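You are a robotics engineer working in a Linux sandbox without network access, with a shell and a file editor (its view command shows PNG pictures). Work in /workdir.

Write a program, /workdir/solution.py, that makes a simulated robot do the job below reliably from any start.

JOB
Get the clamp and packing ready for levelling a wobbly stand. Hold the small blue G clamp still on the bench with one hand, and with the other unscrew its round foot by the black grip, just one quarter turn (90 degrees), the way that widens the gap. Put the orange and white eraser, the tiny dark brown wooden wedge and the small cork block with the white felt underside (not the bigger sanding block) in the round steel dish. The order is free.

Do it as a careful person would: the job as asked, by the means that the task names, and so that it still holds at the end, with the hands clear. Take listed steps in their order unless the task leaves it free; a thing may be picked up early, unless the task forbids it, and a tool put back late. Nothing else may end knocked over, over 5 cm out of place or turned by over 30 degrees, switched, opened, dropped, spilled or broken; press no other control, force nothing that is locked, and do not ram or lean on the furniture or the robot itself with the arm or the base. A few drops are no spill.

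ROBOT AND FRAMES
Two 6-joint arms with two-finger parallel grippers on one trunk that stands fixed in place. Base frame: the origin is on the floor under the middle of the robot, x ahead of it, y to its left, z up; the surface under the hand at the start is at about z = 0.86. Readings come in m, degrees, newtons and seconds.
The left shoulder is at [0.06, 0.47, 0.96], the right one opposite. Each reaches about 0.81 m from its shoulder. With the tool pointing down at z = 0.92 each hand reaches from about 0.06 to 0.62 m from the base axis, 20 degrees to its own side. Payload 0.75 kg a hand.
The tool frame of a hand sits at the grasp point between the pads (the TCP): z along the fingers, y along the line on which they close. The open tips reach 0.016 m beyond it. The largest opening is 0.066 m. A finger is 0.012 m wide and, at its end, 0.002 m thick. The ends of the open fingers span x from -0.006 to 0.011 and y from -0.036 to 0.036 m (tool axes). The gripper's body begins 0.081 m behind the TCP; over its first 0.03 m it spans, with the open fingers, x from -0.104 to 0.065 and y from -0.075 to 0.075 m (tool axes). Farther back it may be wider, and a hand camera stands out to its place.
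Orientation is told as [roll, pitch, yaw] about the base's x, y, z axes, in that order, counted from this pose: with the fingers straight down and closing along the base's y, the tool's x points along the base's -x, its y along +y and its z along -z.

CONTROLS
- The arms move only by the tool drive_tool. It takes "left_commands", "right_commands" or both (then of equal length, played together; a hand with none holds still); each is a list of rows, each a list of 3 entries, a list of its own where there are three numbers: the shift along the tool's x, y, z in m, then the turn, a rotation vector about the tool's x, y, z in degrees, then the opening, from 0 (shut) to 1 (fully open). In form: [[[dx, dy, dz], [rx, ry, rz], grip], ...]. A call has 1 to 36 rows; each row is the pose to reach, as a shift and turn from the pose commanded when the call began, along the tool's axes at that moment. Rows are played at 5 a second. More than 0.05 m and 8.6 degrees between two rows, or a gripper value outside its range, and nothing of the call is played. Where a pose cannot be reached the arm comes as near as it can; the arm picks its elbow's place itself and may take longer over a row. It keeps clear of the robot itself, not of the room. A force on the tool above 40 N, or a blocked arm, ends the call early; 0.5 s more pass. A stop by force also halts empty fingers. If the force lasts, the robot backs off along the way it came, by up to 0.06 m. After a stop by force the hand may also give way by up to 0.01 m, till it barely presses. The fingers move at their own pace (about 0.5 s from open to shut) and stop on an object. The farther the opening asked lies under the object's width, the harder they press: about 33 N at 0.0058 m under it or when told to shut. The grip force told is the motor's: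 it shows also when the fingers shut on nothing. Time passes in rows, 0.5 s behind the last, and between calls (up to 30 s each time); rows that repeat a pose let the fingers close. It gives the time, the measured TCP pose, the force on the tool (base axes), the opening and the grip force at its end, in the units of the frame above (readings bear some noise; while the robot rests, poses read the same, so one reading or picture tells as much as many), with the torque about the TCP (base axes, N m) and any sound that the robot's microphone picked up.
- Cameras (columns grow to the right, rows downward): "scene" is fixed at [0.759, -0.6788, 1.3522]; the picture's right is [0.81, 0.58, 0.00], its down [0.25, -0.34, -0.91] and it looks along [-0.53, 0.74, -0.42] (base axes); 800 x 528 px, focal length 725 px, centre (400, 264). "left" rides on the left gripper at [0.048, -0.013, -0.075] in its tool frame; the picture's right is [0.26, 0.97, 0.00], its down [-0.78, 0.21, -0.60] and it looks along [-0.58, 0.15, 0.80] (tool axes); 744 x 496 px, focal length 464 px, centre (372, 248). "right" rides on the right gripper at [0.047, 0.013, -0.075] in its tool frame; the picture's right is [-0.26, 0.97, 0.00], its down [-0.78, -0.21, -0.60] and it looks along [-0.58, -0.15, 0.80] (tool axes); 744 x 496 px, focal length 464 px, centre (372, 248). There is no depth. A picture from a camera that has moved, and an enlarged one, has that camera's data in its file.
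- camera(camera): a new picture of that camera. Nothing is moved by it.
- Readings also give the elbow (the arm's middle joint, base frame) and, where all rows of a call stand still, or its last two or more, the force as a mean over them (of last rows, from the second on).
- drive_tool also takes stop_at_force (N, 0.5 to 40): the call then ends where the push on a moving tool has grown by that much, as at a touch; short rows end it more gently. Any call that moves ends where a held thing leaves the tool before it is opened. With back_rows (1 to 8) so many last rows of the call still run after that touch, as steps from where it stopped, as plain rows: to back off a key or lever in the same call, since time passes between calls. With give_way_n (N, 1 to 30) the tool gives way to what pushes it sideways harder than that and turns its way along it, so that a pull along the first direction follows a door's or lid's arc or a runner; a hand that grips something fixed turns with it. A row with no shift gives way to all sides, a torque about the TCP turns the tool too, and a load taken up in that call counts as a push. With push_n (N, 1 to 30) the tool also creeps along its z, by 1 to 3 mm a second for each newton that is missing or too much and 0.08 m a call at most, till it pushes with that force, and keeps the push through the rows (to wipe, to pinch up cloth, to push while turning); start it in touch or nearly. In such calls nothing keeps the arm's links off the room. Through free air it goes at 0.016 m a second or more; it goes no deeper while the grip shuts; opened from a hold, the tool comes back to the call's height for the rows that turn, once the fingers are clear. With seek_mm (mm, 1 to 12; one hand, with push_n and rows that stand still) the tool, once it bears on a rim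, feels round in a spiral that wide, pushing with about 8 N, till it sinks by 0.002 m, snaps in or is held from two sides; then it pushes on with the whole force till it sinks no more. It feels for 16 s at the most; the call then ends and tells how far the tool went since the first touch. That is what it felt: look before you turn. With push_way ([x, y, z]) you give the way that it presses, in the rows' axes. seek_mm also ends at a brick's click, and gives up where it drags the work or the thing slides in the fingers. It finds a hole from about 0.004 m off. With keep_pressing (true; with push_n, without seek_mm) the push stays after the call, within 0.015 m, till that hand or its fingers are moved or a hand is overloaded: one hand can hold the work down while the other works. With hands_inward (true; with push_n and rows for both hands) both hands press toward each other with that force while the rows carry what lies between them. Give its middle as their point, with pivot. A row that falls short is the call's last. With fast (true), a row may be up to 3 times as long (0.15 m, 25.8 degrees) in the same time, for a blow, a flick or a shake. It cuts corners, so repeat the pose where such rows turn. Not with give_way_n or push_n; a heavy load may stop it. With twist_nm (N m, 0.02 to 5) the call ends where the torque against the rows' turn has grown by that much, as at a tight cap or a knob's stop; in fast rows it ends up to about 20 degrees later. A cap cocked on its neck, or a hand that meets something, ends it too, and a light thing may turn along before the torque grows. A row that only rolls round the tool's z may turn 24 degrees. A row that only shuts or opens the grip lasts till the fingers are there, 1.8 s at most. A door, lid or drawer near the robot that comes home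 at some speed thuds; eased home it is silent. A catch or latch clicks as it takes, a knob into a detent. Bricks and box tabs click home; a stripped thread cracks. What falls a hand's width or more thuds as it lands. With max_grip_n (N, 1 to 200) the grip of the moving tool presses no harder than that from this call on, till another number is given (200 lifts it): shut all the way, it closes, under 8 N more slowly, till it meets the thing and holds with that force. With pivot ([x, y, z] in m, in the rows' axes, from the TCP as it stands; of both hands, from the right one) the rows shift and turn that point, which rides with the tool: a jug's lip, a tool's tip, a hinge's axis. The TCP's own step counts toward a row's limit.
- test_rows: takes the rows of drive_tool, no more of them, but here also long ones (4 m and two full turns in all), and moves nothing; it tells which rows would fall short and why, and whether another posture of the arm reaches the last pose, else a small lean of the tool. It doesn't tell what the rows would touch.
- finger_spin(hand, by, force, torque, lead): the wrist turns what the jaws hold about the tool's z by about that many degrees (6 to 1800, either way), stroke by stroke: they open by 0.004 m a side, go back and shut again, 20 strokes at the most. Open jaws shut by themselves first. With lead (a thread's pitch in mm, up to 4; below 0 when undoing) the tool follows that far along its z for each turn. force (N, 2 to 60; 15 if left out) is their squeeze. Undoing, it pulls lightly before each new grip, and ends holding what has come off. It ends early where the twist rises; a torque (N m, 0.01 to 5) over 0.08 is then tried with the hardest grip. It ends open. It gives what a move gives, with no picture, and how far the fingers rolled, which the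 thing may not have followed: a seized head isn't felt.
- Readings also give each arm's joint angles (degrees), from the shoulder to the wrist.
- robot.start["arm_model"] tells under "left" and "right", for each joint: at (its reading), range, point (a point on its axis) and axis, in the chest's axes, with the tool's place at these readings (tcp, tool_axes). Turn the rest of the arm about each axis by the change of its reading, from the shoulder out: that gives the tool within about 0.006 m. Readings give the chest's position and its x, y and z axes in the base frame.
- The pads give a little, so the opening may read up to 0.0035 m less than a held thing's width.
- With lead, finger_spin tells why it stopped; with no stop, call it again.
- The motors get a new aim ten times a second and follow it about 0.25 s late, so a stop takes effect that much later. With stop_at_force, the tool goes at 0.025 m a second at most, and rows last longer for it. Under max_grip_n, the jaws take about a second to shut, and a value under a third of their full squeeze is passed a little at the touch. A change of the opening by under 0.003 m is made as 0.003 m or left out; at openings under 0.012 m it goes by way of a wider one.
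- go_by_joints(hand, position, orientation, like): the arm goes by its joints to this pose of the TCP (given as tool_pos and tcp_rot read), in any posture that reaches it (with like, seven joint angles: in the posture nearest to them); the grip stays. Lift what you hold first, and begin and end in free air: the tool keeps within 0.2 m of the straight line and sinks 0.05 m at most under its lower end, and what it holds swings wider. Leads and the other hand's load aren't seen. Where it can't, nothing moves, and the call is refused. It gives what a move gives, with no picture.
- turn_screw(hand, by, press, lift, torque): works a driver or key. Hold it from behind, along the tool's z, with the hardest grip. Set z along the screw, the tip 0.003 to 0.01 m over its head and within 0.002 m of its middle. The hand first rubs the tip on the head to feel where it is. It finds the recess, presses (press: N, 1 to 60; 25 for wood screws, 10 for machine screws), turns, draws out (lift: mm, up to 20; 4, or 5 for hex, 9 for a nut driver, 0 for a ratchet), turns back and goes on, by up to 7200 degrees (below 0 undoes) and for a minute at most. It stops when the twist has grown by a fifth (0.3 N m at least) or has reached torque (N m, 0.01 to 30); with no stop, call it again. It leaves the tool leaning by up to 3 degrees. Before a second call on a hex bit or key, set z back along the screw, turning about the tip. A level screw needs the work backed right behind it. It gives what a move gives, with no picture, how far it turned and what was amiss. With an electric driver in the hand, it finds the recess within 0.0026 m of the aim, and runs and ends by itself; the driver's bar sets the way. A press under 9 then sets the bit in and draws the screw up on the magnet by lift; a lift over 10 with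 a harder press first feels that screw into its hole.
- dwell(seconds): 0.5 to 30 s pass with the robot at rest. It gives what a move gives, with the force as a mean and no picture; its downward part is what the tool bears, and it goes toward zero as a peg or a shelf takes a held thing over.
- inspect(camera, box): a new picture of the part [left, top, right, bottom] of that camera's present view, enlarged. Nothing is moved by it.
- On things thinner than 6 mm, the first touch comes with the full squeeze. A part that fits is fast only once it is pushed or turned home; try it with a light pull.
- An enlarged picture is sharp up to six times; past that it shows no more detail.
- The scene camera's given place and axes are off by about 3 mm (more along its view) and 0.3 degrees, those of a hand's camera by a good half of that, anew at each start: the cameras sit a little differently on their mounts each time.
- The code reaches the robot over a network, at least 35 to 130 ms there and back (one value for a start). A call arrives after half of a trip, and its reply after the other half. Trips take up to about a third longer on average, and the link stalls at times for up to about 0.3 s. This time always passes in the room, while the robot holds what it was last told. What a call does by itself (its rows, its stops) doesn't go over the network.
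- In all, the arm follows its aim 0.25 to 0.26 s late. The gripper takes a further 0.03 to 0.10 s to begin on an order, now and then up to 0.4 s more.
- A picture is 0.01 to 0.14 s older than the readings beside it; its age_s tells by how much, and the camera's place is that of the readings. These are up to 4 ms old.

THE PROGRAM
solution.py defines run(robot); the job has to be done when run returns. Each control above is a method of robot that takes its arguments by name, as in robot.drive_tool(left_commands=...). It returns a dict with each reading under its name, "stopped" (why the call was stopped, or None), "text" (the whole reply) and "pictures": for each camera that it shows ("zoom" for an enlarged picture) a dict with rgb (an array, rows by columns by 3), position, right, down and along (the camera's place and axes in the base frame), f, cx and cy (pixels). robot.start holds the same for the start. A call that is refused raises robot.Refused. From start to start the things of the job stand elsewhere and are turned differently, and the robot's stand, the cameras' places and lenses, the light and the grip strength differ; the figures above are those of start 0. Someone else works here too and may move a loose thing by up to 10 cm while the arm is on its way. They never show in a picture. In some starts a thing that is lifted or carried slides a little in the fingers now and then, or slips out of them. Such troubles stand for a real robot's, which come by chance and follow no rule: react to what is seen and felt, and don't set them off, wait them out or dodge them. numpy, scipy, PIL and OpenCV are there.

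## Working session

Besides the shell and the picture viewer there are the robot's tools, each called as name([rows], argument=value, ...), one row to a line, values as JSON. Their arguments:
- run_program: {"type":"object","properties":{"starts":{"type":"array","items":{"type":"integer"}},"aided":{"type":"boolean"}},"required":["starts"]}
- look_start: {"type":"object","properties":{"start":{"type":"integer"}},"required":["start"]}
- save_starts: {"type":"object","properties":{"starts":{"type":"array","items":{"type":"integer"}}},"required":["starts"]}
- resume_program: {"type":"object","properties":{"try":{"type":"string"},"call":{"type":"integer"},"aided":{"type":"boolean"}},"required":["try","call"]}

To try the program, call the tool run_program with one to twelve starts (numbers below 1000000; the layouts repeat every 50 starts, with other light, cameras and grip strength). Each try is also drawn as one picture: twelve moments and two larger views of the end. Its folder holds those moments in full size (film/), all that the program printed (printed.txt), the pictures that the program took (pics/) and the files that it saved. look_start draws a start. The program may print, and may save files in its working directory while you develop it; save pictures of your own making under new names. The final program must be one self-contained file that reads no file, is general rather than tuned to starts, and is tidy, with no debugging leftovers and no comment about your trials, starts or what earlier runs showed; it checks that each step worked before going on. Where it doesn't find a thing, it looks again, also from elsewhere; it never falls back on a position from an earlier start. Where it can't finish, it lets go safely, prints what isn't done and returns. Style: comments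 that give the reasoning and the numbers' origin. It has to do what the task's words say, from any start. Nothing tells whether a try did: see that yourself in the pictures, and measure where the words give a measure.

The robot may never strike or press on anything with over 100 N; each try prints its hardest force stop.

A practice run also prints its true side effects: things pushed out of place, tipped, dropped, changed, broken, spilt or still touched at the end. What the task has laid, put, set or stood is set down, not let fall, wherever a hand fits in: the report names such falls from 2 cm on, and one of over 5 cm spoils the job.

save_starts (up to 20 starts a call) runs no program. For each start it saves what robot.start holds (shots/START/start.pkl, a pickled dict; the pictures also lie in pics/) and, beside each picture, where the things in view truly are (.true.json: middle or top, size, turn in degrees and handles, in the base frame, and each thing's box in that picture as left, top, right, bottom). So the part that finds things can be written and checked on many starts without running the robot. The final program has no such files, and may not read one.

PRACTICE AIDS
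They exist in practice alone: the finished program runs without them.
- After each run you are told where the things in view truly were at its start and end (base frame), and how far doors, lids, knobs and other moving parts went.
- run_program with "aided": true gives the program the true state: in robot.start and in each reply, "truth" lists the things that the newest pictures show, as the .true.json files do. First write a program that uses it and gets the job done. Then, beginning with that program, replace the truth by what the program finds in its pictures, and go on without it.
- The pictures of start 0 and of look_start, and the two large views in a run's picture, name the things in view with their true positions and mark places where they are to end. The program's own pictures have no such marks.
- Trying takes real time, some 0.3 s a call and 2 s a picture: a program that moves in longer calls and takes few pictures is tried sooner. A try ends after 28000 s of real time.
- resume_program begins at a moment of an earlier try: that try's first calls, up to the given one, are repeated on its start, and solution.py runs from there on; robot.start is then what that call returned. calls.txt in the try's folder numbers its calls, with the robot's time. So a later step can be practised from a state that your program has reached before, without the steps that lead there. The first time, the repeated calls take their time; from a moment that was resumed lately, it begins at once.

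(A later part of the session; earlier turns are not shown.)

```bash
cd /workdir; cat src/00_head.py src/10_kin.py src/20_shapes.py src/30_vision.py
```

```text
import collections
import contextlib
import itertools

import cv2
import numpy as np
from numpy.linalg import inv, norm
from scipy import ndimage
from scipy.spatial.transform import Rotation

# ------------------------------------------------------------------ kinematics
DOWN = np.diag([-1.0, 1.0, -1.0])        # tool axes at roll = pitch = yaw = 0
UP = np.array([0.0, 0.0, 1.0])
# Tool axes in the last link's frame, whose x runs along the fingers.
TOOL_IN_LINK = np.array([[0.0, 0, 1], [0, 1, 0], [-1, 0, 0]])


def pose(position=(0, 0, 0), axes=np.eye(3)):
    """4 x 4 pose(s) from position(s) and axes given as columns."""
    shape = np.broadcast_shapes(np.shape(position)[:-1], np.shape(axes)[:-2])
    out = np.zeros(shape + (4, 4))
    out[..., :3, :3], out[..., :3, 3], out[..., 3, 3] = axes, position, 1.0
    return out


def turn(axis, degrees):
    """Pose(s) that only turn, about the named axis."""
    vector = np.multiply.outer(np.asarray(degrees, float), np.eye(3)["xyz".index(axis)])
    return pose(axes=Rotation.from_rotvec(vector, degrees=True).as_matrix())


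def apply(where, points):
    return points @ np.swapaxes(where[..., :3, :3], -1, -2) + where[..., None, :3, 3]


def shifted(where, shift):
    return pose(where[..., :3, 3] + shift, where[..., :3, :3])


def rotvec(axes):
    return Rotation.from_matrix(axes).as_rotvec(degrees=True)


def apart(a, b):
    """Distance (m) and angle (degrees) between two poses."""
    return norm(a[:3, 3] - b[:3, 3]), norm(rotvec(a[:3, :3] @ b[:3, :3].T))


def line(a, b, step=0.02, degrees=5.0):
    """Poses on the straight way from a (left out) to b."""
    distance, angle = apart(a, b)
    n = int(max(1, np.ceil(distance / step), np.ceil(angle / degrees)))
    s = np.arange(1, n + 1)[:, None] / n
    swing = Rotation.from_rotvec(s * rotvec(b[:3, :3] @ a[:3, :3].T), degrees=True)
    return pose(a[:3, 3] + s * (b[:3, 3] - a[:3, 3]), swing.as_matrix() @ a[:3, :3])


class Chain:
    """One arm's closed-form kinematics, elbow up. Joints, in degrees: azimuth, rise of the
    upper arm, bend of the elbow, roll of the forearm, bend of the wrist, roll of the hand."""

    # Inside the ranges of arm_model, and clear of the stretched elbow and the straight
    # wrist, where a small step of the tool needs a large one of the joints.
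    LOW = np.array([-100, 12, 14, -110, 14, -165])
    HIGH = np.array([100, 125, 150, 110, 120, 165])

    def __init__(self, model, chest):
        shoulder, elbow, wrist = np.array(model["point"])[[1, 3, 5]]
        self.shoulder = shoulder + chest
        self.upper, self.fore = norm(elbow - shoulder), norm(wrist - elbow)
        self.hand = norm(model["tcp"] - wrist)

    def forward(self, joints):
        q = np.radians(joints)
        upper = Rotation.from_euler("ZY", np.stack([q[..., 0], -q[..., 1]], -1))
        fore = Rotation.from_euler("ZY", np.stack([q[..., 0], q[..., 2] - q[..., 1]], -1))
        axes = (fore * Rotation.from_euler("XYX", q[..., 3:])).as_matrix() @ TOOL_IN_LINK
        wrist = self.shoulder + upper.apply([self.upper, 0, 0]) + fore.apply([self.fore, 0, 0])
        return pose(wrist + self.hand * axes[..., 2], axes)

    def inverse(self, tool):
        """Joints for the pose(s); out of reach, the elbow comes out straight."""
        wrist = tool[..., :3, 3] - self.hand * tool[..., :3, 2] - self.shoulder
        span, a, b = norm(wrist, axis=-1), self.upper, self.fore
        azimuth = np.arctan2(wrist[..., 1], wrist[..., 0])
        bend = np.arccos(np.clip((span ** 2 - a * a - b * b) / (2 * a * b), -1, 1))
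        rise = np.arcsin(wrist[..., 2] / span) + np.arctan2(b * np.sin(bend), a + b * np.cos(bend))
        fore = Rotation.from_euler("ZY", np.stack([azimuth, bend - rise], -1)).as_matrix()
        m = np.swapaxes(fore, -1, -2) @ tool[..., :3, :3] @ TOOL_IN_LINK.T
        return np.degrees(np.stack([azimuth, rise, bend,
                                    np.arctan2(m[..., 1, 0], -m[..., 2, 0]),
                                    np.arccos(np.clip(m[..., 0, 0], -1, 1)),
                                    np.arctan2(m[..., 0, 1], m[..., 0, 2])], -1))

    def slack(self, tool):
        """Degrees that the tightest joint has left at the pose(s); below 0: out of reach."""
        q = self.inverse(tool)
        return np.minimum(q - self.LOW, self.HIGH - q).min(-1)


# ---------------------------------------------------------------------- shapes
# Sizes were measured on the things and are written in mm. A thing is a set of convex parts;
# its frame has the origin under its middle, x along its length and z up.
BENCH = 0.86                             # height of the bench top
WORK_AREA = np.array([[0.18, -0.52], [0.82, 0.55]])     # the part of it that the arms reach


def on_bench(points, margin=0.0):
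    flat = np.asarray(points)[..., :2]
    return ((flat > WORK_AREA[0] - margin) & (flat < WORK_AREA[1] + margin)).all(-1)


class Part:
    """A convex piece: its corners, drawn in by the radius of its rounded edges."""

    def __init__(self, material, corners, rounding=0.0):
        self.material = material
        self.corners, self.rounding = np.asarray(corners, float) / 1000, rounding / 1000
        self.low = self.corners.min(0) - self.rounding
        self.high = self.corners.max(0) + self.rounding

    def distance(self, points):
        """From the points to the box round the part; below 0 inside it."""
        out = np.maximum(self.low - points, points - self.high)
        return norm(np.maximum(out, 0), axis=-1) + np.minimum(out.max(-1), 0)


def box(material, x, y, z, rounding=0.0):
    sides = [(low + rounding, high - rounding) for low, high in (x, y, z)]
    return Part(material, list(itertools.product(*sides)), rounding)


def ring(radius, z, n=40):
    a = np.arange(n) * 2 * np.pi / n
    return np.stack([radius * np.cos(a), radius * np.sin(a), np.full(n, z)], 1)


class Shape:
    """The first part is the one that is searched for by its colour. `rests` are the turns that
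    put the shape on its other sides, as it may lie after a fall."""

    def __init__(self, name, parts, rests=(), heavy_end=0.0):
        self.heavy_end = np.array([heavy_end / 1000, 0, 0])      # from the middle to its weight
        self.name, self.parts, self.material = name, parts, parts[0].material
        self.corners = np.concatenate([
            p.corners + p.rounding * np.sign(p.corners - p.corners.mean(0)) for p in parts])
        main = np.concatenate([p.corners for p in parts if p.material == self.material])
        self.middle, self.radius = main.mean(0), np.ptp(main, axis=0)[:2].mean() / 2
        self.rests = [np.eye(4)]
        for rest in rests:
            turned = apply(rest, self.corners)
            low, high = turned.min(0), turned.max(0)
            self.rests.append(shifted(rest, -np.r_[(low + high)[:2] / 2, low[2]]))


# The screw's axis runs along the clamp's x; the grip is an octagonal prism on it.
GRIP_MIDDLE = np.array([0.117, -0.025, 0.012])
GRIP_RADIUS, GRIP_WIDTH = 0.0107, 0.020  # to the edges; across the flats


def grip_part(degrees=0.0):
    a = np.radians(degrees + 22.5 + 45 * np.arange(8))
    corners = [[x, GRIP_RADIUS * np.cos(b), GRIP_RADIUS * np.sin(b)]
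               for x in (-0.023, 0.0225) for b in a]
    return Part("black", 1000 * (GRIP_MIDDLE + corners))


CLAMP = Shape("clamp", [box("blue", (-54, 54), (20.4, 36), (0, 24), 2.5),       # back
                        box("blue", (30, 54), (-36, 20.4), (0, 24), 2.5),       # nut
                        box("blue", (-54, -38.4), (-36, 20.4), (0, 24), 2.5),   # fixed jaw
                        grip_part()])
ERASER = Shape("eraser", [box("orange", (-29.5, 8.6), (-11.3, 11.3), (0, 12), 0.5),     # sleeve
                          box("white", (8.6, 31), (-11, 11), (0, 12), 1.9),
                          box("white", (-31, -27), (-11, 11), (0, 12), 1.9)],
               [turn("x", 90)])
WEDGE = Shape("wedge", [Part("mahogany", [[x, y, z] for y in (-10, 10) for x, z in
                                          ((-22, 0), (21.5, 0), (21.5, 4.6), (-22, 20))])],
              [turn("x", 90), turn("x", -90), turn("y", 160.5), turn("y", -90)], -6)
BLOCK = Shape("cork block", [box("cork", (-30, 30), (-22.5, 22.5), (4, 32), 2.7),
                             box("white", (-30, 30), (-22.5, 22.5), (0, 4), 0.7)],
              [turn("x", 180), turn("x", 90), turn("y", 90)])
# The dish's outside mirrors the bench, so only its grey opening is looked for.
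DISH_RIM, DISH_HEIGHT = 0.075, 0.042
FLOOR, FLOOR_RADIUS, MOUTH_RADIUS = BENCH + 0.014, 0.062, 0.070      # its inside
DISH = Shape("dish", [Part("steel", ring(1000 * DISH_RIM, 1000 * DISH_HEIGHT))])

# A finger in the tool frame: z, its extent in x, and in y outward from the pad.
FINGER = np.array([(16, -2, 8.5, 0, 2), (-35, -18, 17.5, 5, 31), (-55, -24, 21, 7, 33)])
CARRIAGE = np.array([(-44, -20, 30, 3, 40), (-64, -20, 30, 3, 40)])


def finger_parts(gap):
    """The two claw-shaped fingers and their carriages in the tool frame, at this opening (m)."""
    return [Part("black", [[x, side * (500 * gap + y), z] for z, x0, x1, y0, y1 in sections
                           for x in (x0, x1) for y in (y0, y1)])
            for sections in (FINGER, CARRIAGE) for side in (-1, 1)]


# Behind the fingers: the rail, the camera's bracket across it, the camera, the wrist.
HAND_BODY = [box("black", (-30, 25), (-75, 75), (-111, -72)),
             box("black", (-104, 65), (-30, 30), (-135, -81)),
             box("black", (36, 60), (-25, 25), (-81, -68)),
             box("black", (-40, 40), (-40, 40), (-220, -111))]
HAND = Shape("hand", HAND_BODY)


# ---------------------------------------------------------------------- vision
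# A colour is told by three numbers from the logarithms of R, G and B, each counted from the
# bench's own colour in the same camera, which takes out exposure and colour cast.
COLOUR_AXES = np.array([[1, 0, -1],              # warmth
                        [-1, 2, -1],             # yellow against red
                        [1 / 3, 1 / 3, 1 / 3]], np.float32)      # brightness
WOOD = np.array([0.42, 0.03])            # the bench's usual warmth and yellowness
#COLOURS
GREYS = ("white", "steel", "black")      # these overlap, so they are not told from each other
MIRRORED = ("orange", "mahogany", "cork")        # the dish also shows the colours of its contents


def likelihood(colours, material):
    total = 0.0
    for weight, *numbers in COLOURS[material]:
        (w, y, b), spread, (y_on_w, b_on_w) = numbers[:3], numbers[3:6], numbers[6:]
        warm = colours[..., 0] - w
        misfit = ((warm / spread[0]) ** 2
                  + ((colours[..., 1] - y - y_on_w * warm) / spread[1]) ** 2
                  + ((colours[..., 2] - b - b_on_w * warm) / spread[2]) ** 2)
        # Student's tails: a strange light lowers the likelihood without ruling the material out.
        total = total + weight / float(np.prod(spread)) * (1 + misfit / 7) ** -5
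    return total


def camera_pose(picture):
    axes = np.array([picture["right"], picture["down"], picture["along"]]).T
    return pose(picture["position"], Rotation.from_matrix(axes).as_matrix())


class View:
    """A picture, its camera's pose in the base frame, and the pixels that are covered."""

    def __init__(self, picture, woods, covers, tool=None, mount=None):
        """woods: the bench's colour in this camera's pictures so far. covers: (parts, pose) that
        block the view. A hand's camera sits at `mount` on `tool`."""
        self.f, self.centre = picture["f"], np.array([picture["cx"], picture["cy"]]) - 0.5
        self.camera = camera_pose(picture) if tool is None else tool @ mount
        # How far the camera may be from there (m, radians), as a shift and turn of the pivot:
        # the scene camera's stated error, or that of a hand's readings.
        self.pivot = self.camera if tool is None else tool
        self.spread = np.repeat((0.003, 0.005) if tool is None else (0.0035, 0.04), 3)
        smooth = cv2.GaussianBlur(picture["rgb"].astype(np.float32), (0, 0), 0.8)
        self.colours = np.log(smooth + 8) @ COLOUR_AXES.T      # + 8 keeps dark grain small
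        self.covered = np.zeros(self.colours.shape[:2], np.uint8)
        for parts, where in covers:
            self.cover(parts, where)
        rows, columns = np.nonzero(self.covered[::4, ::4] == 0)
        bench = on_bench(self.on_level(4 * np.c_[columns, rows], BENCH), -0.04)
        sample = self.colours[4 * rows, 4 * columns][bench if bench.sum() > 200 else ...]
        wood = np.r_[WOOD, np.percentile(sample[:, 2], 70)]
        for width in (2.5, 1.5, 1.0):    # home in on the commonest wood colour
            near = (np.abs(sample - wood) < width * np.array([0.07, 0.035, 0.35])).all(1)
            if near.sum() > 200:
                wood = np.median(sample[near], 0)
        woods.append(wood)               # the median outvotes views that show little bench
        self.colours -= np.median(woods, 0).astype(np.float32)
        self.shares, self.likelihoods = {}, None

    def share(self, material):
        """For each pixel the chance that it shows this material."""
        if material not in self.shares:
            if self.likelihoods is None:
                soft = cv2.GaussianBlur(self.colours, (0, 0), 1.0)
                self.likelihoods = {m: likelihood(soft, m) for m in COLOURS}
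            own = [material, *MIRRORED] if material == "steel" else [material]
            rivals = [m for m in COLOURS if m not in own and not (m in GREYS and material in GREYS)]
            mine, theirs = (sum(self.likelihoods[m] for m in group) for group in (own, rivals))
            self.shares[material] = (mine / (mine + theirs + ANY_COLOUR)).astype(np.float32)
        return self.shares[material]

    def pixels(self, points):
        """Pixels of points given in the camera's frame."""
        return points[..., :2] / np.maximum(points[..., 2:], 0.005) * self.f + self.centre

    def project(self, points):
        return self.pixels(apply(inv(self.camera), np.atleast_2d(points)))

    def on_level(self, pixels, z):
        """Where the pixels' rays meet the height z; NaN if they don't."""
        flat = (np.atleast_2d(pixels) - self.centre) / self.f
        rays = np.c_[flat, np.ones(len(flat))] @ self.camera[:3, :3].T
        length = (z - self.camera[2, 3]) / np.where(rays[:, 2] < -0.03, rays[:, 2], np.nan)
        return self.camera[:3, 3] + rays * length[:, None]

    def hull(self, part, in_camera):
        return cv2.convexHull(self.pixels(apply(in_camera, part.corners)).astype(np.float32))[:, 0]

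    def cover(self, parts, where, margin=6):
        """Mark the pixels behind these parts, and a margin, as telling nothing."""
        in_camera = inv(self.camera) @ where
        for part in parts:
            if apply(in_camera, part.corners)[:, 2].min() > 0.005:
                hull = self.hull(part, in_camera).astype(np.int32)
                cv2.fillConvexPoly(self.covered, hull, 1)
                cv2.polylines(self.covered, [hull], True, 1, 2 * margin + 1)

    def sample(self, image, pixels, outside=0.0):
        at = pixels.astype(np.float32)
        return cv2.remap(image, at[..., 0], at[..., 1], cv2.INTER_LINEAR, borderValue=outside)


def outline(view, parts, in_camera, count=140):
    """Points spread along the parts' common outline: their places on the model, outward
    normals in the picture, the parts' rounding and materials."""
    hulls = []
    for part in parts:
        at = view.pixels(apply(in_camera, part.corners)).astype(np.float32)
        order = cv2.convexHull(at, returnPoints=False)[:, 0]
        along = np.roll(at[order], -1, 0) - at[order]
        lengths = np.maximum(norm(along, axis=1), 1e-6)
        hulls.append((order, at[order], lengths, along[:, ::-1] * [1, -1] / lengths[:, None]))
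    spacing = sum(h[2].sum() for h in hulls) / count
    radii = [p.rounding * view.f / max(apply(in_camera, p.corners)[:, 2].mean(), 0.005)
             for p in parts]
    found = []
    for i, (part, (order, _, lengths, normals)) in enumerate(zip(parts, hulls)):
        ends = np.cumsum(lengths)
        way = np.arange(spacing / 2, ends[-1], spacing)
        edge = np.searchsorted(ends, way)
        s = 1 - ((ends[edge] - way) / lengths[edge])[:, None]
        points = part.corners[order[edge]] * (1 - s) + part.corners[np.roll(order, -1)[edge]] * s
        beside = view.pixels(apply(in_camera, points)) + normals[edge] * (radii[i] + 1.5)
        free = np.ones(len(way), bool)
        for j, (_, corners, _, outward) in enumerate(hulls):
            if j != i:
                free &= ((beside[:, None] - corners) * outward).sum(-1).max(1) > radii[j] + 0.5
        found.append((points[free], normals[edge][free], np.full(free.sum(), part.rounding),
                      np.full(free.sum(), part.material)))
    return [np.concatenate(column) for column in zip(*found)]


def edges(view, at, normals, materials, reach):
    """For each outline point: how far out along its normal (px) the material ends, how clearly
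    (0 to 1), and whether the place can be seen at all."""
    step, n, band = max(0.5, reach / 10), 10, 5
    ticks = np.arange(-n - band, n + band + 1)
    rays = at[:, None] + normals[:, None] * (step * ticks)[:, None]
    lines = [rays + k * (normals[:, ::-1] * [1, -1])[:, None] for k in (-1.5, 0, 1.5)]
    colours = sum(view.sample(view.colours, l) for l in lines) / 3
    share = np.zeros(rays.shape[:2])
    for material in set(materials):
        rows = materials == material
        share[rows] = sum(view.sample(view.share(material), l[rows]) for l in lines) / 3
    covered = view.sample(view.covered, rays, 1) > 0
    covered = ndimage.maximum_filter1d(covered, 5, axis=1)[:, band:-band]
    # The material has to end there, and the colour has to change sharply.
    ends = ndimage.correlate1d(share, np.r_[np.ones(band), 0, -np.ones(band)] / band, axis=1)
    ends = np.maximum(ends[:, band:-band], 0) * ~covered
    change = norm(np.gradient(colours, axis=1) * [1, 1.5, 1], axis=-1)[:, band:-band]
    score = ends * change * np.exp(-0.5 * (ticks[band:-band] / n) ** 2)
    best = np.clip(score.argmax(1), 1, 2 * n - 1)
    rows = np.arange(len(at))
    a, b, c = (score[rows, best + k] for k in (-1, 0, 1))
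    between = np.clip((a - c) / (2 * np.minimum(a - 2 * b + c, -1e-9)), -0.5, 0.5)
    return (best - n + between) * step, ends[rows, best], ~covered[:, n]


def fit(view, parts, placing, spread, reaches):
    """Lay the parts' outline on the picture's edges. placing(x) gives the parts' pose in the
    camera's frame; x is held to zero as firmly as `spread` says. Returns x, the share of the
    visible outline that lies on an edge, and the share of the outline that is visible."""
    x, firmness = np.zeros(len(spread)), np.diag(spread ** -2)
    nudges = np.diag(1e-4 * spread)
    for reach in reaches:
        points, normals, rounding, materials = outline(view, parts, placing(x))
        if len(points) < 10:
            return x, 0.0, 0.0

        def places(y):
            seen = apply(placing(y), points)
            return view.pixels(seen) + normals * (rounding * view.f / seen[:, 2])[:, None]

        at = places(x)
        offset, clarity, visible = edges(view, at, normals, materials, reach)
        slopes = np.stack([((places(x + d) - at) * normals).sum(1) / d.sum() for d in nudges], 1)
        left = offset
        for tolerance in (reach, reach / 3, reach / 5):
            # Errors along one edge go together, so a point counts as if it were 3 px uncertain.
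            weights = clarity / (1 + (left / max(tolerance, 0.8)) ** 2) ** 2 / 9
            total = slopes.T @ (weights[:, None] * slopes) + firmness
            change = np.linalg.solve(total, slopes.T @ (weights * offset) - firmness @ x)
            left = offset - slopes @ change
        x = x + change
    on_edge = np.minimum(2 * clarity, 1) / (1 + (left / (0.6 * reach)) ** 4)
    return x, float(on_edge[visible].sum() / max(visible.sum(), 1)), visible.mean()
```

```bash
cd /workdir; cat src/35_search.py src/40_arm.py; cat dev/hook.py dev/build.py
```

```text
def silhouette(view, parts, in_camera, to_small, size):
    """The parts drawn from back to front on a small picture: a mask for each material."""
    masks = {p.material: np.zeros((size, size), np.float32) for p in parts}
    for part in sorted(parts, key=lambda p: -apply(in_camera, p.corners)[:, 2].mean()):
        hull = np.clip(16 * to_small(view.hull(part, in_camera)), -1e5, 1e5).astype(np.int32)
        for material, mask in masks.items():
            cv2.fillConvexPoly(mask, hull, float(material == part.material), shift=4)
    return masks


def spots(view, shape, level, wanted, count=5):
    """Places on the bench where the picture has a patch of the shape's colour and rough size."""
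    (x0, y0), (x1, y1) = WORK_AREA
    step, height = 0.005, level + shape.middle[2]
    grid = np.moveaxis(np.mgrid[x0:x1:step, y0:y1:step, height:height + 1], 0, -1)[:, :, 0]
    share = view.sample(view.share(shape.material) * (view.covered == 0), view.project(grid))
    rays = grid - view.camera[:3, 3]
    share *= rays[..., 2] < -0.2 * norm(rays, axis=-1)      # flatter rays smear a thing out
    radius = shape.radius / step
    peaks = (ndimage.gaussian_filter(share, radius / 2)
             - 0.8 * ndimage.gaussian_filter(share, radius * 1.5))
    top = (peaks == ndimage.maximum_filter(peaks, int(2 * radius))) & (peaks > 0.08)
    return list(filter(wanted, grid[top][np.argsort(-peaks[top])]))[:count]


def matches(view, shape, spot, level, count=3):
    """The poses near a spot whose silhouettes match the colours best, on any side and turned
    any way. The picture is scaled down to 10 px for the shape's radius."""
    size, half = 110, 35
    scale = 10 * norm(spot - view.camera[:3, 3]) / (shape.radius * view.f)
    middle = view.project(spot)[0]
    pixels = middle + (np.dstack(np.meshgrid(*[np.arange(size)] * 2)) - size / 2) / scale
    visible = np.float32(view.sample(view.covered, pixels, 1) == 0)
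    shares = {p.material: view.sample(view.share(p.material), pixels) * visible
              for p in shape.parts}

    def total(image, mask):
        return cv2.matchTemplate(image, mask, cv2.TM_CCORR)

    found = []
    for rest, yaw in itertools.product(shape.rests, range(0, 360, 360 if shape is DISH else 15)):
        lying = turn("z", yaw) @ rest
        own = apply(lying, shape.middle[None])[0]
        lying = shifted(lying, np.r_[spot[:2] - own[:2], level])
        masks = silhouette(view, shape.parts, inv(view.camera) @ lying,
                           lambda at: (at - middle) * scale + half, 2 * half)
        whole = sum(masks.values())
        halo = cv2.dilate(whole, np.ones((7, 7))) - whole
        # The tenth added below the line keeps a pose from winning by being hidden.
        score = (sum(total(shares[m], masks[m]) for m in masks)
                 / (total(visible, whole) + 0.1 * whole.sum() + 1)
                 - total(shares[shape.material], halo) / (total(visible, halo) + 1))
        _, best, _, corner = cv2.minMaxLoc(score)
        there = view.on_level(middle + (np.array(corner) + half - size / 2) / scale, spot[2])[0]
        if best > 0.25 and on_bench(there):
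            found.append((best - 0.05 * (rest is not shape.rests[0]), shifted(lying, there - spot)))
    found.sort(key=lambda f: -f[0])
    return [f[1] for f in found[:count] if f[0] > found[0][0] - 0.1]


Sighting = collections.namedtuple("Sighting", "pose error quality visible")


def small_pose(x):
    return pose(x[:3], Rotation.from_rotvec(x[3:]).as_matrix())


def filling(view, parts, in_camera):
    """The share of the visible silhouette that has the colours it should."""
    at = np.concatenate([view.hull(p, in_camera) for p in parts])
    low, size = at.min(0), 48
    scale = size / np.ptp(at, axis=0).max()
    pixels = low + np.dstack(np.meshgrid(*[np.arange(size)] * 2)) / scale
    visible = view.sample(view.covered, pixels, 1) == 0
    masks = silhouette(view, parts, in_camera, lambda p: (p - low) * scale, size)
    right = sum((view.sample(view.share(m), pixels) * masks[m])[visible].sum() for m in masks)
    return right / (sum(masks.values())[visible].sum() + 1)


def sight(view, parts, guess, leeway=None, freedom=(0.03, 0.03, 0.5), reach=0.012):
    """Fit parts that lie near the guess: their place and heading on the level (`freedom`: m and
    radians), together with the error of the camera's pose (`leeway`, else the view's spread)."""
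    leeway = view.spread if leeway is None else np.array(leeway)
    mount = inv(view.camera) @ view.pivot

    def lying(x):
        return shifted(turn("z", np.degrees(x[2])) @ pose(axes=guess[:3, :3]),
                       guess[:3, 3] + [x[0], x[1], 0])

    def placing(x):
        return mount @ inv(small_pose(x[3:])) @ inv(view.pivot) @ lying(x)

    # Edges are looked for within `reach` at first, then ever nearer, at last within 1.3 mm.
    per_metre = view.f / norm(guess[:3, 3] - view.camera[:3, 3])
    reaches = np.clip(per_metre * np.geomspace(reach, 0.0013, int(500 * reach)), 3, 70)
    x, on_edge, visible = fit(view, parts, placing, np.r_[freedom, leeway], reaches)
    strain = np.sum((x[3:] / leeway) ** 2)       # a thing of another size needs a wrong camera
    filled = min(1.0, 0.4 + filling(view, parts, placing(x)))
    return Sighting(lying(x), small_pose(x[3:]), on_edge * filled / (1 + (strain / 25) ** 2),
                    visible)


def merit(sighting):
    return sighting.quality * min(1.0, 0.3 + sighting.visible)


def search(view, shape, level=BENCH, wanted=lambda spot: True):
    """Sightings of the shape anywhere in the picture, the best first."""
    found = []
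    for spot in spots(view, shape, level, wanted):
        tried = [sight(view, shape.parts, guess) for guess in matches(view, shape, spot, level)]
        found += sorted(tried, key=merit)[-1:]
    return sorted(found, key=merit, reverse=True)


def grip_angle(view, clamp, expected):
    """The grip's turn about the screw, from the steps in brightness between its flats. An
    octagon repeats every 45 degrees, so the answer is the one nearest to `expected`."""
    # Centre the model on the grip's own outline first: 0.2 mm sideways would be a degree.
    in_camera = inv(view.camera) @ clamp
    parts = [grip_part(expected)]
    x, _, _ = fit(view, parts, lambda x: in_camera @ pose(x), np.array([1, 2, 0.5]) / 1000,
                  (8, 5, 4))
    in_camera = in_camera @ pose(x)
    eye = inv(in_camera)[:3, 3] - GRIP_MIDDLE
    facing = np.degrees(np.arctan2(eye[2], eye[1]))
    # The edges lie on a cylinder round the screw. Unrolled, it shows them as straight steps.
    around, along = np.meshgrid(np.radians(facing + np.arange(-52, 52.1, 0.5)),
                                np.linspace(-0.017, 0.017, 60))
    points = GRIP_MIDDLE + np.stack([along, GRIP_RADIUS * np.cos(around),
                                     GRIP_RADIUS * np.sin(around)], -1)
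    pixels = view.pixels(apply(in_camera, points))
    visible = view.sample(view.covered, pixels, 1).max(1) == 0
    if visible.sum() < 15:
        return None
    profile = view.sample(view.colours, pixels)[visible, :, 2].mean(0)
    steps = np.abs(ndimage.gaussian_filter1d(profile, 3, order=1, mode="nearest")) ** 2
    phase = (steps * np.exp(8j * (around[0] - np.pi / 8))).sum() / (steps.sum() + 1e-12)
    if abs(phase) < 0.5:                 # the steps don't fall 45 degrees apart
        return None
    return expected + (np.degrees(np.angle(phase)) / 8 - expected + 22.5) % 45 - 22.5


# ------------------------------------------------------------------------- arms
OPEN = 0.066                             # the widest opening
TRAVEL_HEIGHT = BENCH + 0.10             # a TCP this high clears all that lies in the work area


class Trouble(Exception):
    """A step didn't work out; the job goes on with a fresh look."""


class Arm:
    """Moves a hand to true poses. Two things lie between a command and the hand: the joints lag
    behind the command, which the readings show, and the hand is off its readings (`error`),
    which only its camera shows."""

    def __init__(self, robot, name):
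        self.robot, self.name, self.side = robot, name, 1 if name == "left" else -1
        self.chain = Chain(robot.start["arm_model"][name], np.array(robot.start["chest position"]))
        self.note(robot.start)
        self.given_mount = inv(self.reading) @ camera_pose(robot.start["pictures"][name])
        self.mount = self.true_mount(robot.start["pictures"][name])
        self.error, self.opening, self.woods = np.eye(4), OPEN, []
        self.learned = np.zeros((2, 6))  # further lag of each joint, going down and going up
        self.aim = self.way = None       # the commanded pose; which way each joint went last

    def note(self, reply):
        axes = Rotation.from_euler("xyz", reply[self.name + "_tcp_rot"], degrees=True)
        self.reading = pose(reply[self.name + "_tool_pos"], axes.as_matrix() @ DOWN)
        self.gap = reply[self.name + "_finger_gap"]
        self.angles = reply[self.name + "_joint angles"]

    def true_mount(self, picture):
        """The camera's given place on the hand is some 2 mm off, too much for a pinch just above
        the bench. The outline of the fingers in its picture tells by how much."""
        fingers = finger_parts(self.gap)
        view = View(picture, [], [(fingers, self.reading)], self.reading, self.given_mount)
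        view.covered[:] = 0
        shift, on_edge, _ = fit(view, fingers[:2], lambda x: inv(self.given_mount @ pose(x)),
                                np.array([2, 2, 3]) / 1000, (25, 15, 8, 4, 3))
        return self.given_mount @ pose(shift * (on_edge > 0.3))

    @property
    def tool(self):
        return self.reading @ self.error

    def covers(self):
        return finger_parts(self.gap) + HAND_BODY, self.tool

    def view(self, covers=()):
        picture = self.robot.camera(camera=self.name)["pictures"][self.name]
        self.reading = camera_pose(picture) @ inv(self.given_mount)
        covers = [(finger_parts(self.gap), self.tool), *covers]
        return View(picture, self.woods, covers, self.tool, self.mount)

    def went(self, reply):
        """Whether a call ran to its end. With the elbow bent by under 45 degrees, the joints'
        friction alone can read as 40 N and stop it; any other stop is trouble."""
        self.note(reply)
        why = reply["stopped"]
        if why:
            self.aim = None
            if "force" not in why or self.chain.inverse(self.reading)[2] > 45:
                raise Trouble(f"the {self.name} arm was {why}")
        return not why

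    def drive(self, steps):
        """One call: rows to these poses, counted from the commanded one."""
        rows = [[step[:3, 3].tolist(), rotvec(step[:3, :3]).tolist(), self.opening / OPEN]
                for step in steps]
        return self.went(self.robot.drive_tool(**{self.name + "_commands": rows}))

    def jump(self, aim):
        """Command a pose outright, by the joints. Beyond full stretch that is refused."""
        angles = Rotation.from_matrix(aim[:3, :3] @ DOWN).as_euler("xyz", degrees=True)
        with contextlib.suppress(self.robot.Refused):
            if self.went(self.robot.go_by_joints(hand=self.name, position=aim[:3, 3].tolist(),
                                                 orientation=angles.tolist(), like=self.angles)):
                self.aim = aim

    def take_aim(self):
        """Rows count from the commanded pose, which isn't told, and which a stop changes. So a
        known one is set: 15 mm up, as the arm sags about that much below it."""
        aim = shifted(self.reading, 0.015 * UP)
        self.jump(aim)
        self.aim, self.way = aim, np.zeros(6)

    def play(self, aims):
        for first in range(0, len(aims), 36):
            batch = np.array(aims[first:first + 36])
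            if not self.drive(inv(self.aim) @ batch):
                return False
            self.aim = batch[-1]
        return True

    def lag(self, joints, way):
        """Degrees by which the command has to lead each joint: a part for weight and a part for
        friction, against the way it goes. Both were measured; the shoulder's grow with reach."""
        reach = norm((self.chain.forward(joints)[:3, 3] - self.chain.shoulder)[:2])
        weight = np.array([0, 3.35 * reach - 0.35, -0.31, 0, -0.1, 0])
        friction = np.array([0.16, 0.34 + 1.44 * reach, 0.34, 0.12, 0.19, 0.19])
        return weight + way * friction + np.abs(way) * self.learned[(way > 0) * 1, range(6)]

    def follow(self, tools, free=True):
        """Go through these true poses, one a row. In `free` air the hand has to arrive, and
        what is left of the lag is learned for the next move."""
        fresh = self.aim is None
        if fresh:
            self.take_aim()
        at, aims, moved = self.chain.inverse(self.reading), [], np.zeros(6, bool)
        for joints in self.chain.inverse(np.asarray(tools) @ inv(self.error)):
            joints[2] = max(joints[2], 8)                # never a quite straight elbow
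            moves = np.abs(joints - at) > (0.05, 0.05, 0.07, 0.15, 0.15, 0.3)    # about 0.5 mm
            self.way = np.where(moves, np.sign(joints - at), self.way)
            at, moved = np.where(moves, joints, at), moved | moves
            aims.append(self.chain.forward(at + self.lag(at, self.way)))
        rows = [row for a, b in zip([self.aim] + aims, aims + aims[-1:])
                for row in line(a, b, 0.049, 8.4)]       # the longest row allowed
        if not self.play(rows):
            # Friction would stop further rows, too. Go on by the joints, while the hand follows.
            nearest = np.argmin([np.dot(apart(self.tool, tool), (1, 0.002)) for tool in tools])
            for index in range(min(nearest + 1, len(tools) - 1), len(tools)):
                self.jump(aims[index])
                if apart(self.tool, tools[index])[0] > 0.012:
                    break
        short = apart(self.tool, tools[-1])[0]
        if free and short > 0.012 and not fresh:         # more than lag: the command has shifted
            self.aim = None
            self.follow(tools[-1:])
        elif free and short > 0.025:
            raise Trouble(f"the {self.name} hand doesn't get to where it is sent")
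        elif free:
            left = np.clip(at - self.chain.inverse(self.reading), -0.5, 0.5)
            self.learned[(self.way > 0) * 1, range(6)] += 0.8 * left * moved
            self.learned = np.clip(self.learned, -1, 1)

    def straight(self, tool, step=0.012, free=True):
        self.follow(line(self.tool, tool, step, 4), free)

    def settle(self, tool, tolerance=0.0015):
        """Take up what the last move left. That may be due to a touch, so it isn't kept."""
        learned = self.learned.copy()
        for _ in range(3):
            if apart(self.tool, tool)[0] > tolerance:
                self.follow([tool])
        self.learned = learned

    def swing(self, tool, step=0.03):
        """Go by the joints, which keeps the wrist within its range; rise early, sink late."""
        start, end = self.chain.inverse(self.reading), self.chain.inverse(tool @ inv(self.error))
        n = int(max(2, 1.4 * apart(self.tool, tool)[0] / step, np.abs(end - start).max() / 6))
        s = (1 - np.cos(np.pi * np.arange(1, n + 1) / n)) / 2        # a soft start and stop
        tools = self.chain.forward(start + s[:, None] * (end - start)) @ self.error
        climb = tool[2, 3] - self.tool[2, 3]
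        tools[:, 2, 3] = self.tool[2, 3] + climb * (1 - (1 - s) ** 2 if climb > 0 else s ** 2)
        self.follow(tools)

    def raised(self, tool, height):
        """The pose lifted to a height; where the arm is at full stretch, also drawn back."""
        inward = self.chain.shoulder - tool[:3, 3]
        inward = np.r_[inward[:2] / norm(inward[:2]), 0]
        backs = np.outer(np.arange(0, 0.08, 0.005), inward)
        ups = shifted(tool, max(height - tool[2, 3], 0) * UP + backs)
        bends = self.chain.inverse(ups @ inv(self.error))[:, 2]
        return ups[np.argmax(bends >= min(20, bends.max()))]

    def rise(self, height=TRAVEL_HEIGHT):
        if self.tool[2, 3] < height - 0.01:
            self.straight(self.raised(self.tool, height), 0.02)

    def grip(self, opening):
        self.opening = float(np.clip(opening, 0, OPEN))
        if not any(self.drive([np.eye(4)] * 3) for _ in range(4)):
            raise Trouble(f"the {self.name} fingers keep being stopped")

    def holds(self):
        """Whether something keeps the shut fingers apart; the thinnest thing is 12 mm."""
        return self.opening == 0 and self.gap > 0.004

    def park(self):
        """High over its own side, out of the other arm's way."""
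        self.rise()
        self.error = np.eye(4)
        home = pose([0.29, self.side * 0.40, BENCH + 0.22]) @ turn("z", -15 * self.side)
        if apart(self.tool, home @ pose(axes=DOWN))[0] > 0.03:
            self.swing(home @ pose(axes=DOWN))

    def heading(self, point):
        return np.degrees(np.arctan2(*(point - self.chain.shoulder)[1::-1]))

    def distance(self, point):
        return norm((point - self.chain.shoulder)[:2])



# ---- development hooks
import pickle,time,traceback,os
LOG=[];TRUTH={}
class Spy:
    def __init__(s,robot): s.r=robot;s.start=robot.start;s.Refused=robot.Refused;s.n=0;s.t=0
    def __getattr__(s,name):
        def call(**k):
            s.n+=1
            try: r=getattr(s.r,name)(**k)
            except s.Refused as e: LOG.append(('refused',s.n,name,str(e)));raise
            s.t=r.get('time',s.t)
            for t in r.get('truth') or []: TRUTH[t['name']]=t
            if name=='camera':
                p=dict(r['pictures'][k['camera']]);p['rgb']=cv2.imencode('.jpg',p['rgb'][...,::-1],[1,97,cv2.IMWRITE_JPEG_SAMPLING_FACTOR,cv2.IMWRITE_JPEG_SAMPLING_FACTOR_444])[1]
                LOG.append(('pic',s.n,k['camera'],p,r.get('truth'),[f.name for f in traceback.extract_stack()[-6:-1]]))
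            else: LOG.append(('call',s.n,name,k,{a:b for a,b in r.items() if a not in('pictures','truth','text')}|dict(text=' | '.join(l for l in r['text'].splitlines() if not l.startswith(('left','right','chest','time','truth'))))))
            return r
        return call
def _wrap(owner,name,what):
    f=getattr(owner,name) if owner else globals()[name]
    def g(*a,**k):
        r=f(*a,**k);LOG.append((name,SPY.n,what(r,*a,**k)));return r
    setattr(owner,name,g) if owner else globals().__setitem__(name,g)
_sight=sight
def _sg(r,view,parts,guess,*a,**k):
    return dict(mat=parts[0].material,guess=guess,s=tuple(r),camera=view.camera,pivot=view.pivot,by=traceback.extract_stack()[-3].name)
_wrap(None,'sight',_sg)
_wrap(Arm,'follow',lambda r,a,tools,free=True:dict(arm=a.name,target=np.asarray(tools)[-1],tool=a.tool,reading=a.reading,error=a.error,learned=a.learned.copy(),way=a.way,n=len(tools),by=[f.name for f in traceback.extract_stack()[-5:-2]]))
_wrap(None,'plan_pick',lambda r,a,t,l,o:dict(thing=t.name,pose=t.pose,g=tuple(r),real=bool(o)))
_wrap(None,'plan_hold',lambda r,a,t,o:dict(thing=t.name,pose=t.pose,g=tuple(r),real=True))
_wrap(None,'grip_angle',lambda r,v,c,e:dict(angle=r,expected=e,truth=TRUTH.get('small G clamp screw',{}).get('now'),clamp=c,camera=v.camera))
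Job.note=lambda s,*a,**k:LOG.append(('note',SPY.n,a,k))
_print=print
def print(*a):
    LOG.append(('print',SPY.n,' '.join(map(str,a))));_print(SPY.n,*a)
_run=run
def run(robot):
    global SPY
    SPY=Spy(robot);st=dict(robot.start);LOG.clear();TRUTH.clear();LOG.append(('start',0,st));t0=time.time()
    for t in st.get('truth') or []: TRUTH[t['name']]=t
    try: _run(SPY)
    except Exception: print('CRASH',traceback.format_exc()[-900:])
    finally: pickle.dump(LOG,open('log.pkl','wb'));_print('calls',SPY.n,'sim %.0f real %.0f'%(SPY.t,time.time()-t0))
import glob,sys,json,os
def colours():
    C=json.load(open('/workdir/dev/colours.json'))
    s='''# Each material is a few clusters, measured on pictures of it in many lights. A row: weight;
# mean and spread of the three numbers; slopes of yellowness and brightness against warmth.
COLOURS = {
'''
    for k,rows in C.items():
        head=f'    "{k}": ['
        s+=head+(',\n'+' '*len(head)).join('('+', '.join('%g'%v for v in r)+')' for r in rows)+'],\n'
    return s+'}\nANY_COLOUR = 3.0                         # likelihood of all other materials together'
def text(files):
    return ''.join(open(f).read() for f in files).replace('#COLOURS',colours())
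if __name__=='__main__':
    fs=sorted(glob.glob('/workdir/src/*.py'))
    open('/workdir/dev/lib.py','w').write(text(fs))
    if len(sys.argv)>1:
        open('/workdir/solution.py','w').write(text(fs+[a for a in sys.argv[1:] if a!='final']))
```

```bash
cd /workdir; cat src/50_plan.py; python dev/build.py dev/hook.py; ls runs | tail -20
```

```text
# --------------------------------------------------------------------- planning
# Many poses of the hand are tried, and the cheapest is taken. A cost of 1 is about what it is
# worth to give up all the wanted room beside the fingers.
PADS = np.array([0.003, 0.0, 0.013])     # where the fingertips pinch, in the tool frame
BACK = np.array([0.15, 0.0, -1.0])       # the way back from a grasp; it keeps the thing in view
STATIONS = (0.075, 0.03)                 # how far back on it the hand stops to look
HALF_PICTURE = (0.75, 0.5)               # a hand camera's half width and height over its focal length
CLUTTER_HEIGHT = 0.035                   # of the sponge, tins and blocks that lie about


class Thing:
    def __init__(self, shape, where=None):
        self.shape, self.name, self.pose = shape, shape.name, where
        self.packed = False              # in the dish, by the last look
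        self.stowed = None               # its pose when it was last let go or seen in the dish
        self.missing = False             # a search of the whole bench hasn't found it

    @property
    def middle(self):
        return apply(self.pose, self.shape.middle[None])[0]

    def distance(self, points):
        local = (points - self.pose[:3, 3]) @ self.pose[:3, :3]
        if self.shape is DISH:
            return np.maximum(norm(local[..., :2], axis=-1) - DISH_RIM, local[..., 2] - DISH_HEIGHT)
        return np.min([part.distance(local) for part in self.shape.parts], 0)


def finger_points(gap, length=0.071):
    """Points along the edges of both fingers, this far from the tips, for the opening(s)."""
    z = 16 - np.arange(0, 1000 * length + 1, 7.1)
    x0, x1, y0, y1 = (np.interp(-z, -FINGER[:, 0], column) for column in FINGER.T[1:])
    one = np.concatenate([np.c_[x, y, z] for x in (x0, x1) for y in (y0, y1)]) / 1000
    one = one + np.multiply.outer(gap, [0, 0.5, 0])[..., None, :]
    return np.concatenate([one, one * [1, -1, 1]], -2)


BODY_POINTS = np.array([[x, y, part.high[2]] for part in HAND_BODY[:3]
                        for x in np.linspace(part.low[0], part.high[0], 4)
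                        for y in np.linspace(part.low[1], part.high[1], 4)])


def combinations(*values):
    return np.array(list(itertools.product(*values)), float).T


def hand_axes(heading, roll, lean):
    """The fingers point down and `lean` on along the heading; `roll` tips them about it."""
    return turn("z", heading) @ turn("x", roll) @ turn("y", -lean) @ pose(axes=DOWN)


def lack(room, wanted):
    """Cost of having less room than wanted: 1 at none, and steeply more for an overlap."""
    return np.maximum(1 - room / wanted, 0) ** 2


def stretch_cost(arm, *tools):
    """Joints within 12 degrees of their limits leave little for corrections."""
    slack = np.min([arm.chain.slack(t @ inv(arm.error)) for t in tools], 0)
    return np.where(slack < 0, np.inf, lack(slack, 12))


def body_cost(tools, obstacles):
    body = apply(tools, BODY_POINTS)
    cost = 0.5 * lack(body[..., 2].min(-1) - BENCH - CLUTTER_HEIGHT, 0.012)
    return cost + sum(2 * lack(thing.distance(body).min(-1), 0.012) for thing in obstacles)


def cheapest(costs, further):
    """Index and total of the best candidate. further(indices) adds costs that are slow to work
    out, so it is asked only while a candidate can still win."""
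    order, best = np.argsort(costs), (None, np.inf)
    for first in range(0, len(order), 200):
        batch = order[first:first + 200]
        if not costs[batch[0]] < best[1]:
            break
        totals = costs[batch] + further(batch)
        if totals.min() < best[1]:
            best = batch[totals.argmin()], totals.min()
    return best


Grasp = collections.namedtuple("Grasp", "cost tool opening width")


def best_grasp(arm, axes, points, heights, openings, widths, costs, obstacles):
    """Choose among pinches with these axes over these points, the lower fingertip at these
    heights. The way in has to be within reach and free, too."""
    tips = apply(axes, finger_points(openings, 0))[..., 2].min(-1)
    tools = pose(np.c_[(points - axes[:, :3, :3] @ PADS)[:, :2], heights - tips], axes[:, :3, :3])
    ways = [tools @ pose(back * BACK) for back in (0, 0.015, *STATIONS)]
    costs = costs + stretch_cost(arm, ways[0], ways[2])

    def crowding(batch):
        fingers = np.concatenate([apply(way[batch], finger_points(openings[batch]))
                                  for way in ways], 1)
        return (sum(lack(thing.distance(fingers).min(-1), 0.006) for thing in obstacles)
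                + np.max([body_cost(way[batch], obstacles) for way in ways[::2]], 0))

    index, cost = cheapest(costs, crowding)
    if index is None:
        return Grasp(np.inf, None, 0, 0)
    return Grasp(cost, tools[index], openings[index], widths[index])


def needed_lean(arm, point):
    """The outward lean that leaves the elbow some 30 degrees of bend over a far point. By the
    arm's lengths it grows by a degree for each 4 mm beyond 0.54 m from the shoulder."""
    return np.clip((arm.distance(point) - 0.54) / 0.004, 25, 55)


def plan_pick(arm, thing, wanted_lean, obstacles):
    """Pinch a thing across its width. With the lean that the dish will need, it arrives flat.
    Far out, the hand may have to come askew; the jaws then turn the thing as they shut."""
    size = np.ptp(thing.shape.corners, axis=0)
    across = 1 if abs(thing.pose[2, 1]) < 0.7 else 2             # its height, if on its side
    heights = apply(thing.pose, thing.shape.corners)[:, 2]
    low, tall = max(heights.min(), BENCH), np.ptp(heights)
    flip, skew, roll, lean, along, depth, margin = combinations(
        (-90, 90), (0, -15, 15, -28, 28, -40, 40), (0, -7, 7, -14, 14), range(-10, 46, 5),
        (0, -0.14, 0.14, -0.28, 0.28), (0.021, 0.010), (0.008, 0.004))
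    heading = np.degrees(np.arctan2(*thing.pose[1::-1, across])) + flip + skew
    weight = thing.shape.corners.mean(0) + thing.shape.heavy_end
    points = apply(thing.pose, weight + np.outer(along * size[0], [1, 0, 0]))
    slant = np.radians(np.abs(skew))
    openings = (size[across] + 0.011 * np.sin(slant)) / np.cos(slant) + 2 * margin
    tips = low + np.maximum(tall - depth, 0.2 * tall)
    # A rolled hand has one fingertip higher, which mustn't pass over a thin thing.
    upper = tips + (openings + size[across]) / 2 * np.sin(np.radians(np.abs(roll)))
    costs = (np.abs(lean - wanted_lean) / 50 + np.abs(skew) / 20 + np.abs(roll) / 20
             + 1.5 * np.abs(along) + 0.6 * (depth < 0.02) + 0.4 * (margin < 0.008)
             + 3 * lack(low + tall - upper, 0.007) + np.where(openings > OPEN, np.inf, 0))
    return best_grasp(arm, hand_axes(heading, roll, lean), points, tips, openings,
                      np.full(len(costs), size[across]), costs, obstacles)


def pinched(thing, tool):
    """A thing's pose in the hand once the jaws have squared and centred it."""
    held = inv(tool) @ thing.pose
    across = held[:3, np.abs(held[1, :3]).argmax()]
    sine = np.cross(across, [0, np.sign(across[1]), 0])
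    square = Rotation.from_rotvec(sine / np.sinc(np.arcsin(norm(sine)) / np.pi)).as_matrix()
    held = pose(PADS, square) @ pose(-PADS) @ held
    return shifted(held, apply(held, thing.shape.corners).mean(0) * [0, -1, 0])


def plan_hold(arm, clamp, obstacles):
    """Pinch the clamp's back or its fixed jaw, away from the hand that turns the grip."""
    places = np.array([(x, 0.028, 0) for x in (-0.026, -0.012, 0.002)]      # x, y, direction
                      + [(-0.046, y, 90) for y in (-0.02, -0.005)])
    place, flip, roll, lean, margin = combinations(range(len(places)), (0, 180), (0, -7, 7),
                                                   range(-10, 46, 5), (0.008, 0.005))
    x, y, direction = places[place.astype(int)].T
    heading = np.degrees(np.arctan2(*clamp.pose[1::-1, 0])) + direction + flip
    costs = np.abs(lean - 20) / 50 + np.abs(roll) / 20 + 0.4 * (margin < 0.008)
    widths = np.full(len(costs), 0.0156)
    return best_grasp(arm, hand_axes(heading, roll, lean), apply(clamp.pose, np.c_[x, y, 0 * x]),
                      BENCH + 0.008, widths + 2 * margin, widths, costs, obstacles + [clamp])


def on_grip(clamp, roll, lean):
    """The hand on the grip, rolled about the screw, pointing at the frame. The tips reach only
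    3 mm past the axis, which is 12 mm up: the lower one has to stay off the bench."""
    axes = hand_axes(180, 0, lean)
    tips = apply(axes, finger_points(0.0, 0))[..., 2].min(-1)
    shift = np.concatenate([-(axes[..., :3, :3] @ PADS)[..., :2], -tips[..., None] - 0.003], -1)
    return clamp.pose @ pose(GRIP_MIDDLE) @ turn("x", roll) @ shifted(axes, shift)


Stroke = collections.namedtuple("Stroke", "cost roll lean sweep")


def plan_stroke(arm, clamp, angle, by, obstacles):
    """Roll and lean at which to take the grip, now at `angle`, to turn it on `by` degrees: on
    its flats and with the hand upright if the reach allows."""
    roll, lean = combinations(angle % 45 + np.arange(-90, 46, 7.5), range(0, 51, 5))
    ends = [on_grip(clamp, roll + part, lean) for part in (0, by)]
    sweep = np.stack(ends + [end @ pose(STATIONS[0] * BACK) for end in ends], 1)
    tipped = np.maximum(np.abs(roll), np.abs(roll + by))
    costs = (np.abs(lean - 25) / 50 + np.abs((roll - angle + 22.5) % 45 - 22.5) / 22.5
             + (tipped / 30) ** 4 + stretch_cost(arm, *sweep.swapaxes(0, 1))
             + body_cost(sweep, obstacles).max(1))
    best = costs.argmin()
    return Stroke(costs[best], roll[best], lean[best], sweep[best])


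def laid_down(shape, where):
    """How a thing comes to lie on the dish's floor when it is let go at this pose."""
    rest = max(shape.rests, key=lambda r: r[2, :3] @ where[2, :3])       # the side it is nearest to
    heading = (where @ inv(rest))[:2, :2]
    lying = turn("z", np.degrees(np.arctan2(heading[1, 0] - heading[0, 1], heading.trace()))) @ rest
    offset = (apply(where, shape.corners) - apply(lying, shape.corners)).mean(0)
    return shifted(lying, np.r_[offset[:2], FLOOR])


Places = collections.namedtuple("Places", "shape costs tools lying footprints fingers")


def places_in_dish(arm, shape, held, opening, dish, obstacles):
    """Ways to set down a thing that sits at `held` in the hand: for each spot and heading in
    the dish, the cheapest. Only where nothing else reaches is it let go above the floor."""
    grid = [p for p in itertools.product(np.arange(-0.045, 0.046, 0.009), repeat=2)
            if norm(p) < 0.05]
    cell, swerve, roll, lean, drop = combinations(range(len(grid)), range(-40, 41, 20),
                                                  range(-20, 21, 10), range(0, 61, 5),
                                                  (0, 0.012, 0.028))
    axes = hand_axes(arm.heading(dish.middle) + swerve, roll, lean)
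    corners = apply(axes @ held, shape.corners)
    middles = corners.mean(1)
    lowest = np.minimum(corners[..., 2].min(1),
                        apply(axes, finger_points(opening, 0))[..., 2].min(1))
    spot = dish.middle[:2] + np.array(grid)[cell.astype(int)]
    tools = shifted(axes, np.c_[spot - middles[:, :2], FLOOR + drop - lowest])
    # How far its middle sinks when it is let go and falls flat.
    fall = drop + middles[:, 2] - lowest - np.ptp(shape.corners[:, 2]) / 2
    out = norm(apply(tools @ held, shape.corners)[..., :2] - dish.middle[:2], axis=-1).max(1)
    costs = (np.maximum(fall, 0) / 0.015) ** 2 + fall / 0.03 + lack(FLOOR_RADIUS - out, 0.005)
    keep = np.flatnonzero((costs < 12) & (fall < 0.042))
    costs[keep] += stretch_cost(arm, tools[keep])
    keep = keep[np.isfinite(costs[keep])]
    for batch in np.array_split(keep, len(keep) // 1000 + 1):
        fingers = apply(tools[batch], finger_points(opening))
        height = fingers[..., 2] - BENCH
        wall = np.interp(height, (FLOOR - BENCH, DISH_HEIGHT), (FLOOR_RADIUS, MOUTH_RADIUS))
        room = np.maximum(wall - norm(fingers[..., :2] - dish.middle[:2], axis=-1),
                          height - DISH_HEIGHT)
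        costs[batch] += 2 * lack(room.min(1), 0.008) + body_cost(tools[batch], obstacles + [dish])
    keep = keep[np.argsort(costs[keep])]
    keep = keep[np.sort(np.unique(np.c_[cell, swerve][keep], axis=0, return_index=True)[1])][:200]
    things = tools[keep] @ held
    lying = shifted(turn("z", np.degrees(np.arctan2(things[:, 1, 0], things[:, 0, 0]))),
                    np.c_[spot[keep], np.full(len(keep), FLOOR)])
    low, high = shape.corners.min(0), shape.corners.max(0)
    footprint = np.array([[x, y, 0.006] for x in np.linspace(low[0], high[0], 9)
                          for y in np.linspace(low[1], high[1], 5)])
    return Places(shape, costs[keep], tools[keep], lying, apply(lying, footprint),
                  apply(tools[keep], finger_points(opening, 0.036)))


def overlook(arm, tool, dish):
    """A pose like `tool`, so that the hand's error is much the same, but at travelling height
    and drawn back till the camera has most of the dish's rim in its picture."""
    top = arm.raised(tool, TRAVEL_HEIGHT + 0.01)
    ahead = (top @ arm.mount)[:3, 2] * [1, 1, 0]
    backs = np.arange(0, 0.13, 0.01)
    tools = shifted(top, -np.outer(backs, ahead / norm(ahead)))
    rim = apply(inv(tools @ arm.mount) @ dish.pose, DISH.parts[0].corners)
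    seen = (np.abs(rim[..., :2]) < rim[..., 2:] * HALF_PICTURE).all(-1).mean(-1)
    return tools[np.argmin(5 * np.maximum(0.85 - seen, 0) + 3 * backs + stretch_cost(arm, tools))]


def clash(places, thing):
    """Cost for each of the places of a thing that lies in the dish already."""
    return (2 * lack(thing.distance(places.footprints).min(-1), 0.008)
            + lack(thing.distance(places.fingers).min(-1), 0.005))


def plan_packing(turns, packed):
    """Index and cost of the first thing's place that leaves the best room for the later ones.
    The dish is small for all three with fingers between them."""
    total = 0.0
    for i, places in enumerate(turns):
        shape = [-1 if k == i else 1 for k in range(len(turns))]
        own = places.costs + sum(clash(places, thing) for thing in packed)
        total = total + np.float32(own).reshape(shape)
        for j, earlier in enumerate(turns[:i]):
            pairs = np.float32([clash(places, Thing(earlier.shape, at)) for at in earlier.lying])
            total = total + pairs.reshape([len(t.costs) if k in (i, j) else 1
                                           for k, t in enumerate(turns)])
    return np.unravel_index(total.argmin(), total.shape), float(total.min())


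014_start12
015_start10
015_start12
015_start16
015_start22
015_start23
015_start24
015_start25
015_start26
015_start27
015_start29
015_start6
015_start7
016_start16
017_start16
018_start16
019_start16
020_start16
021_start16
022_start16
```

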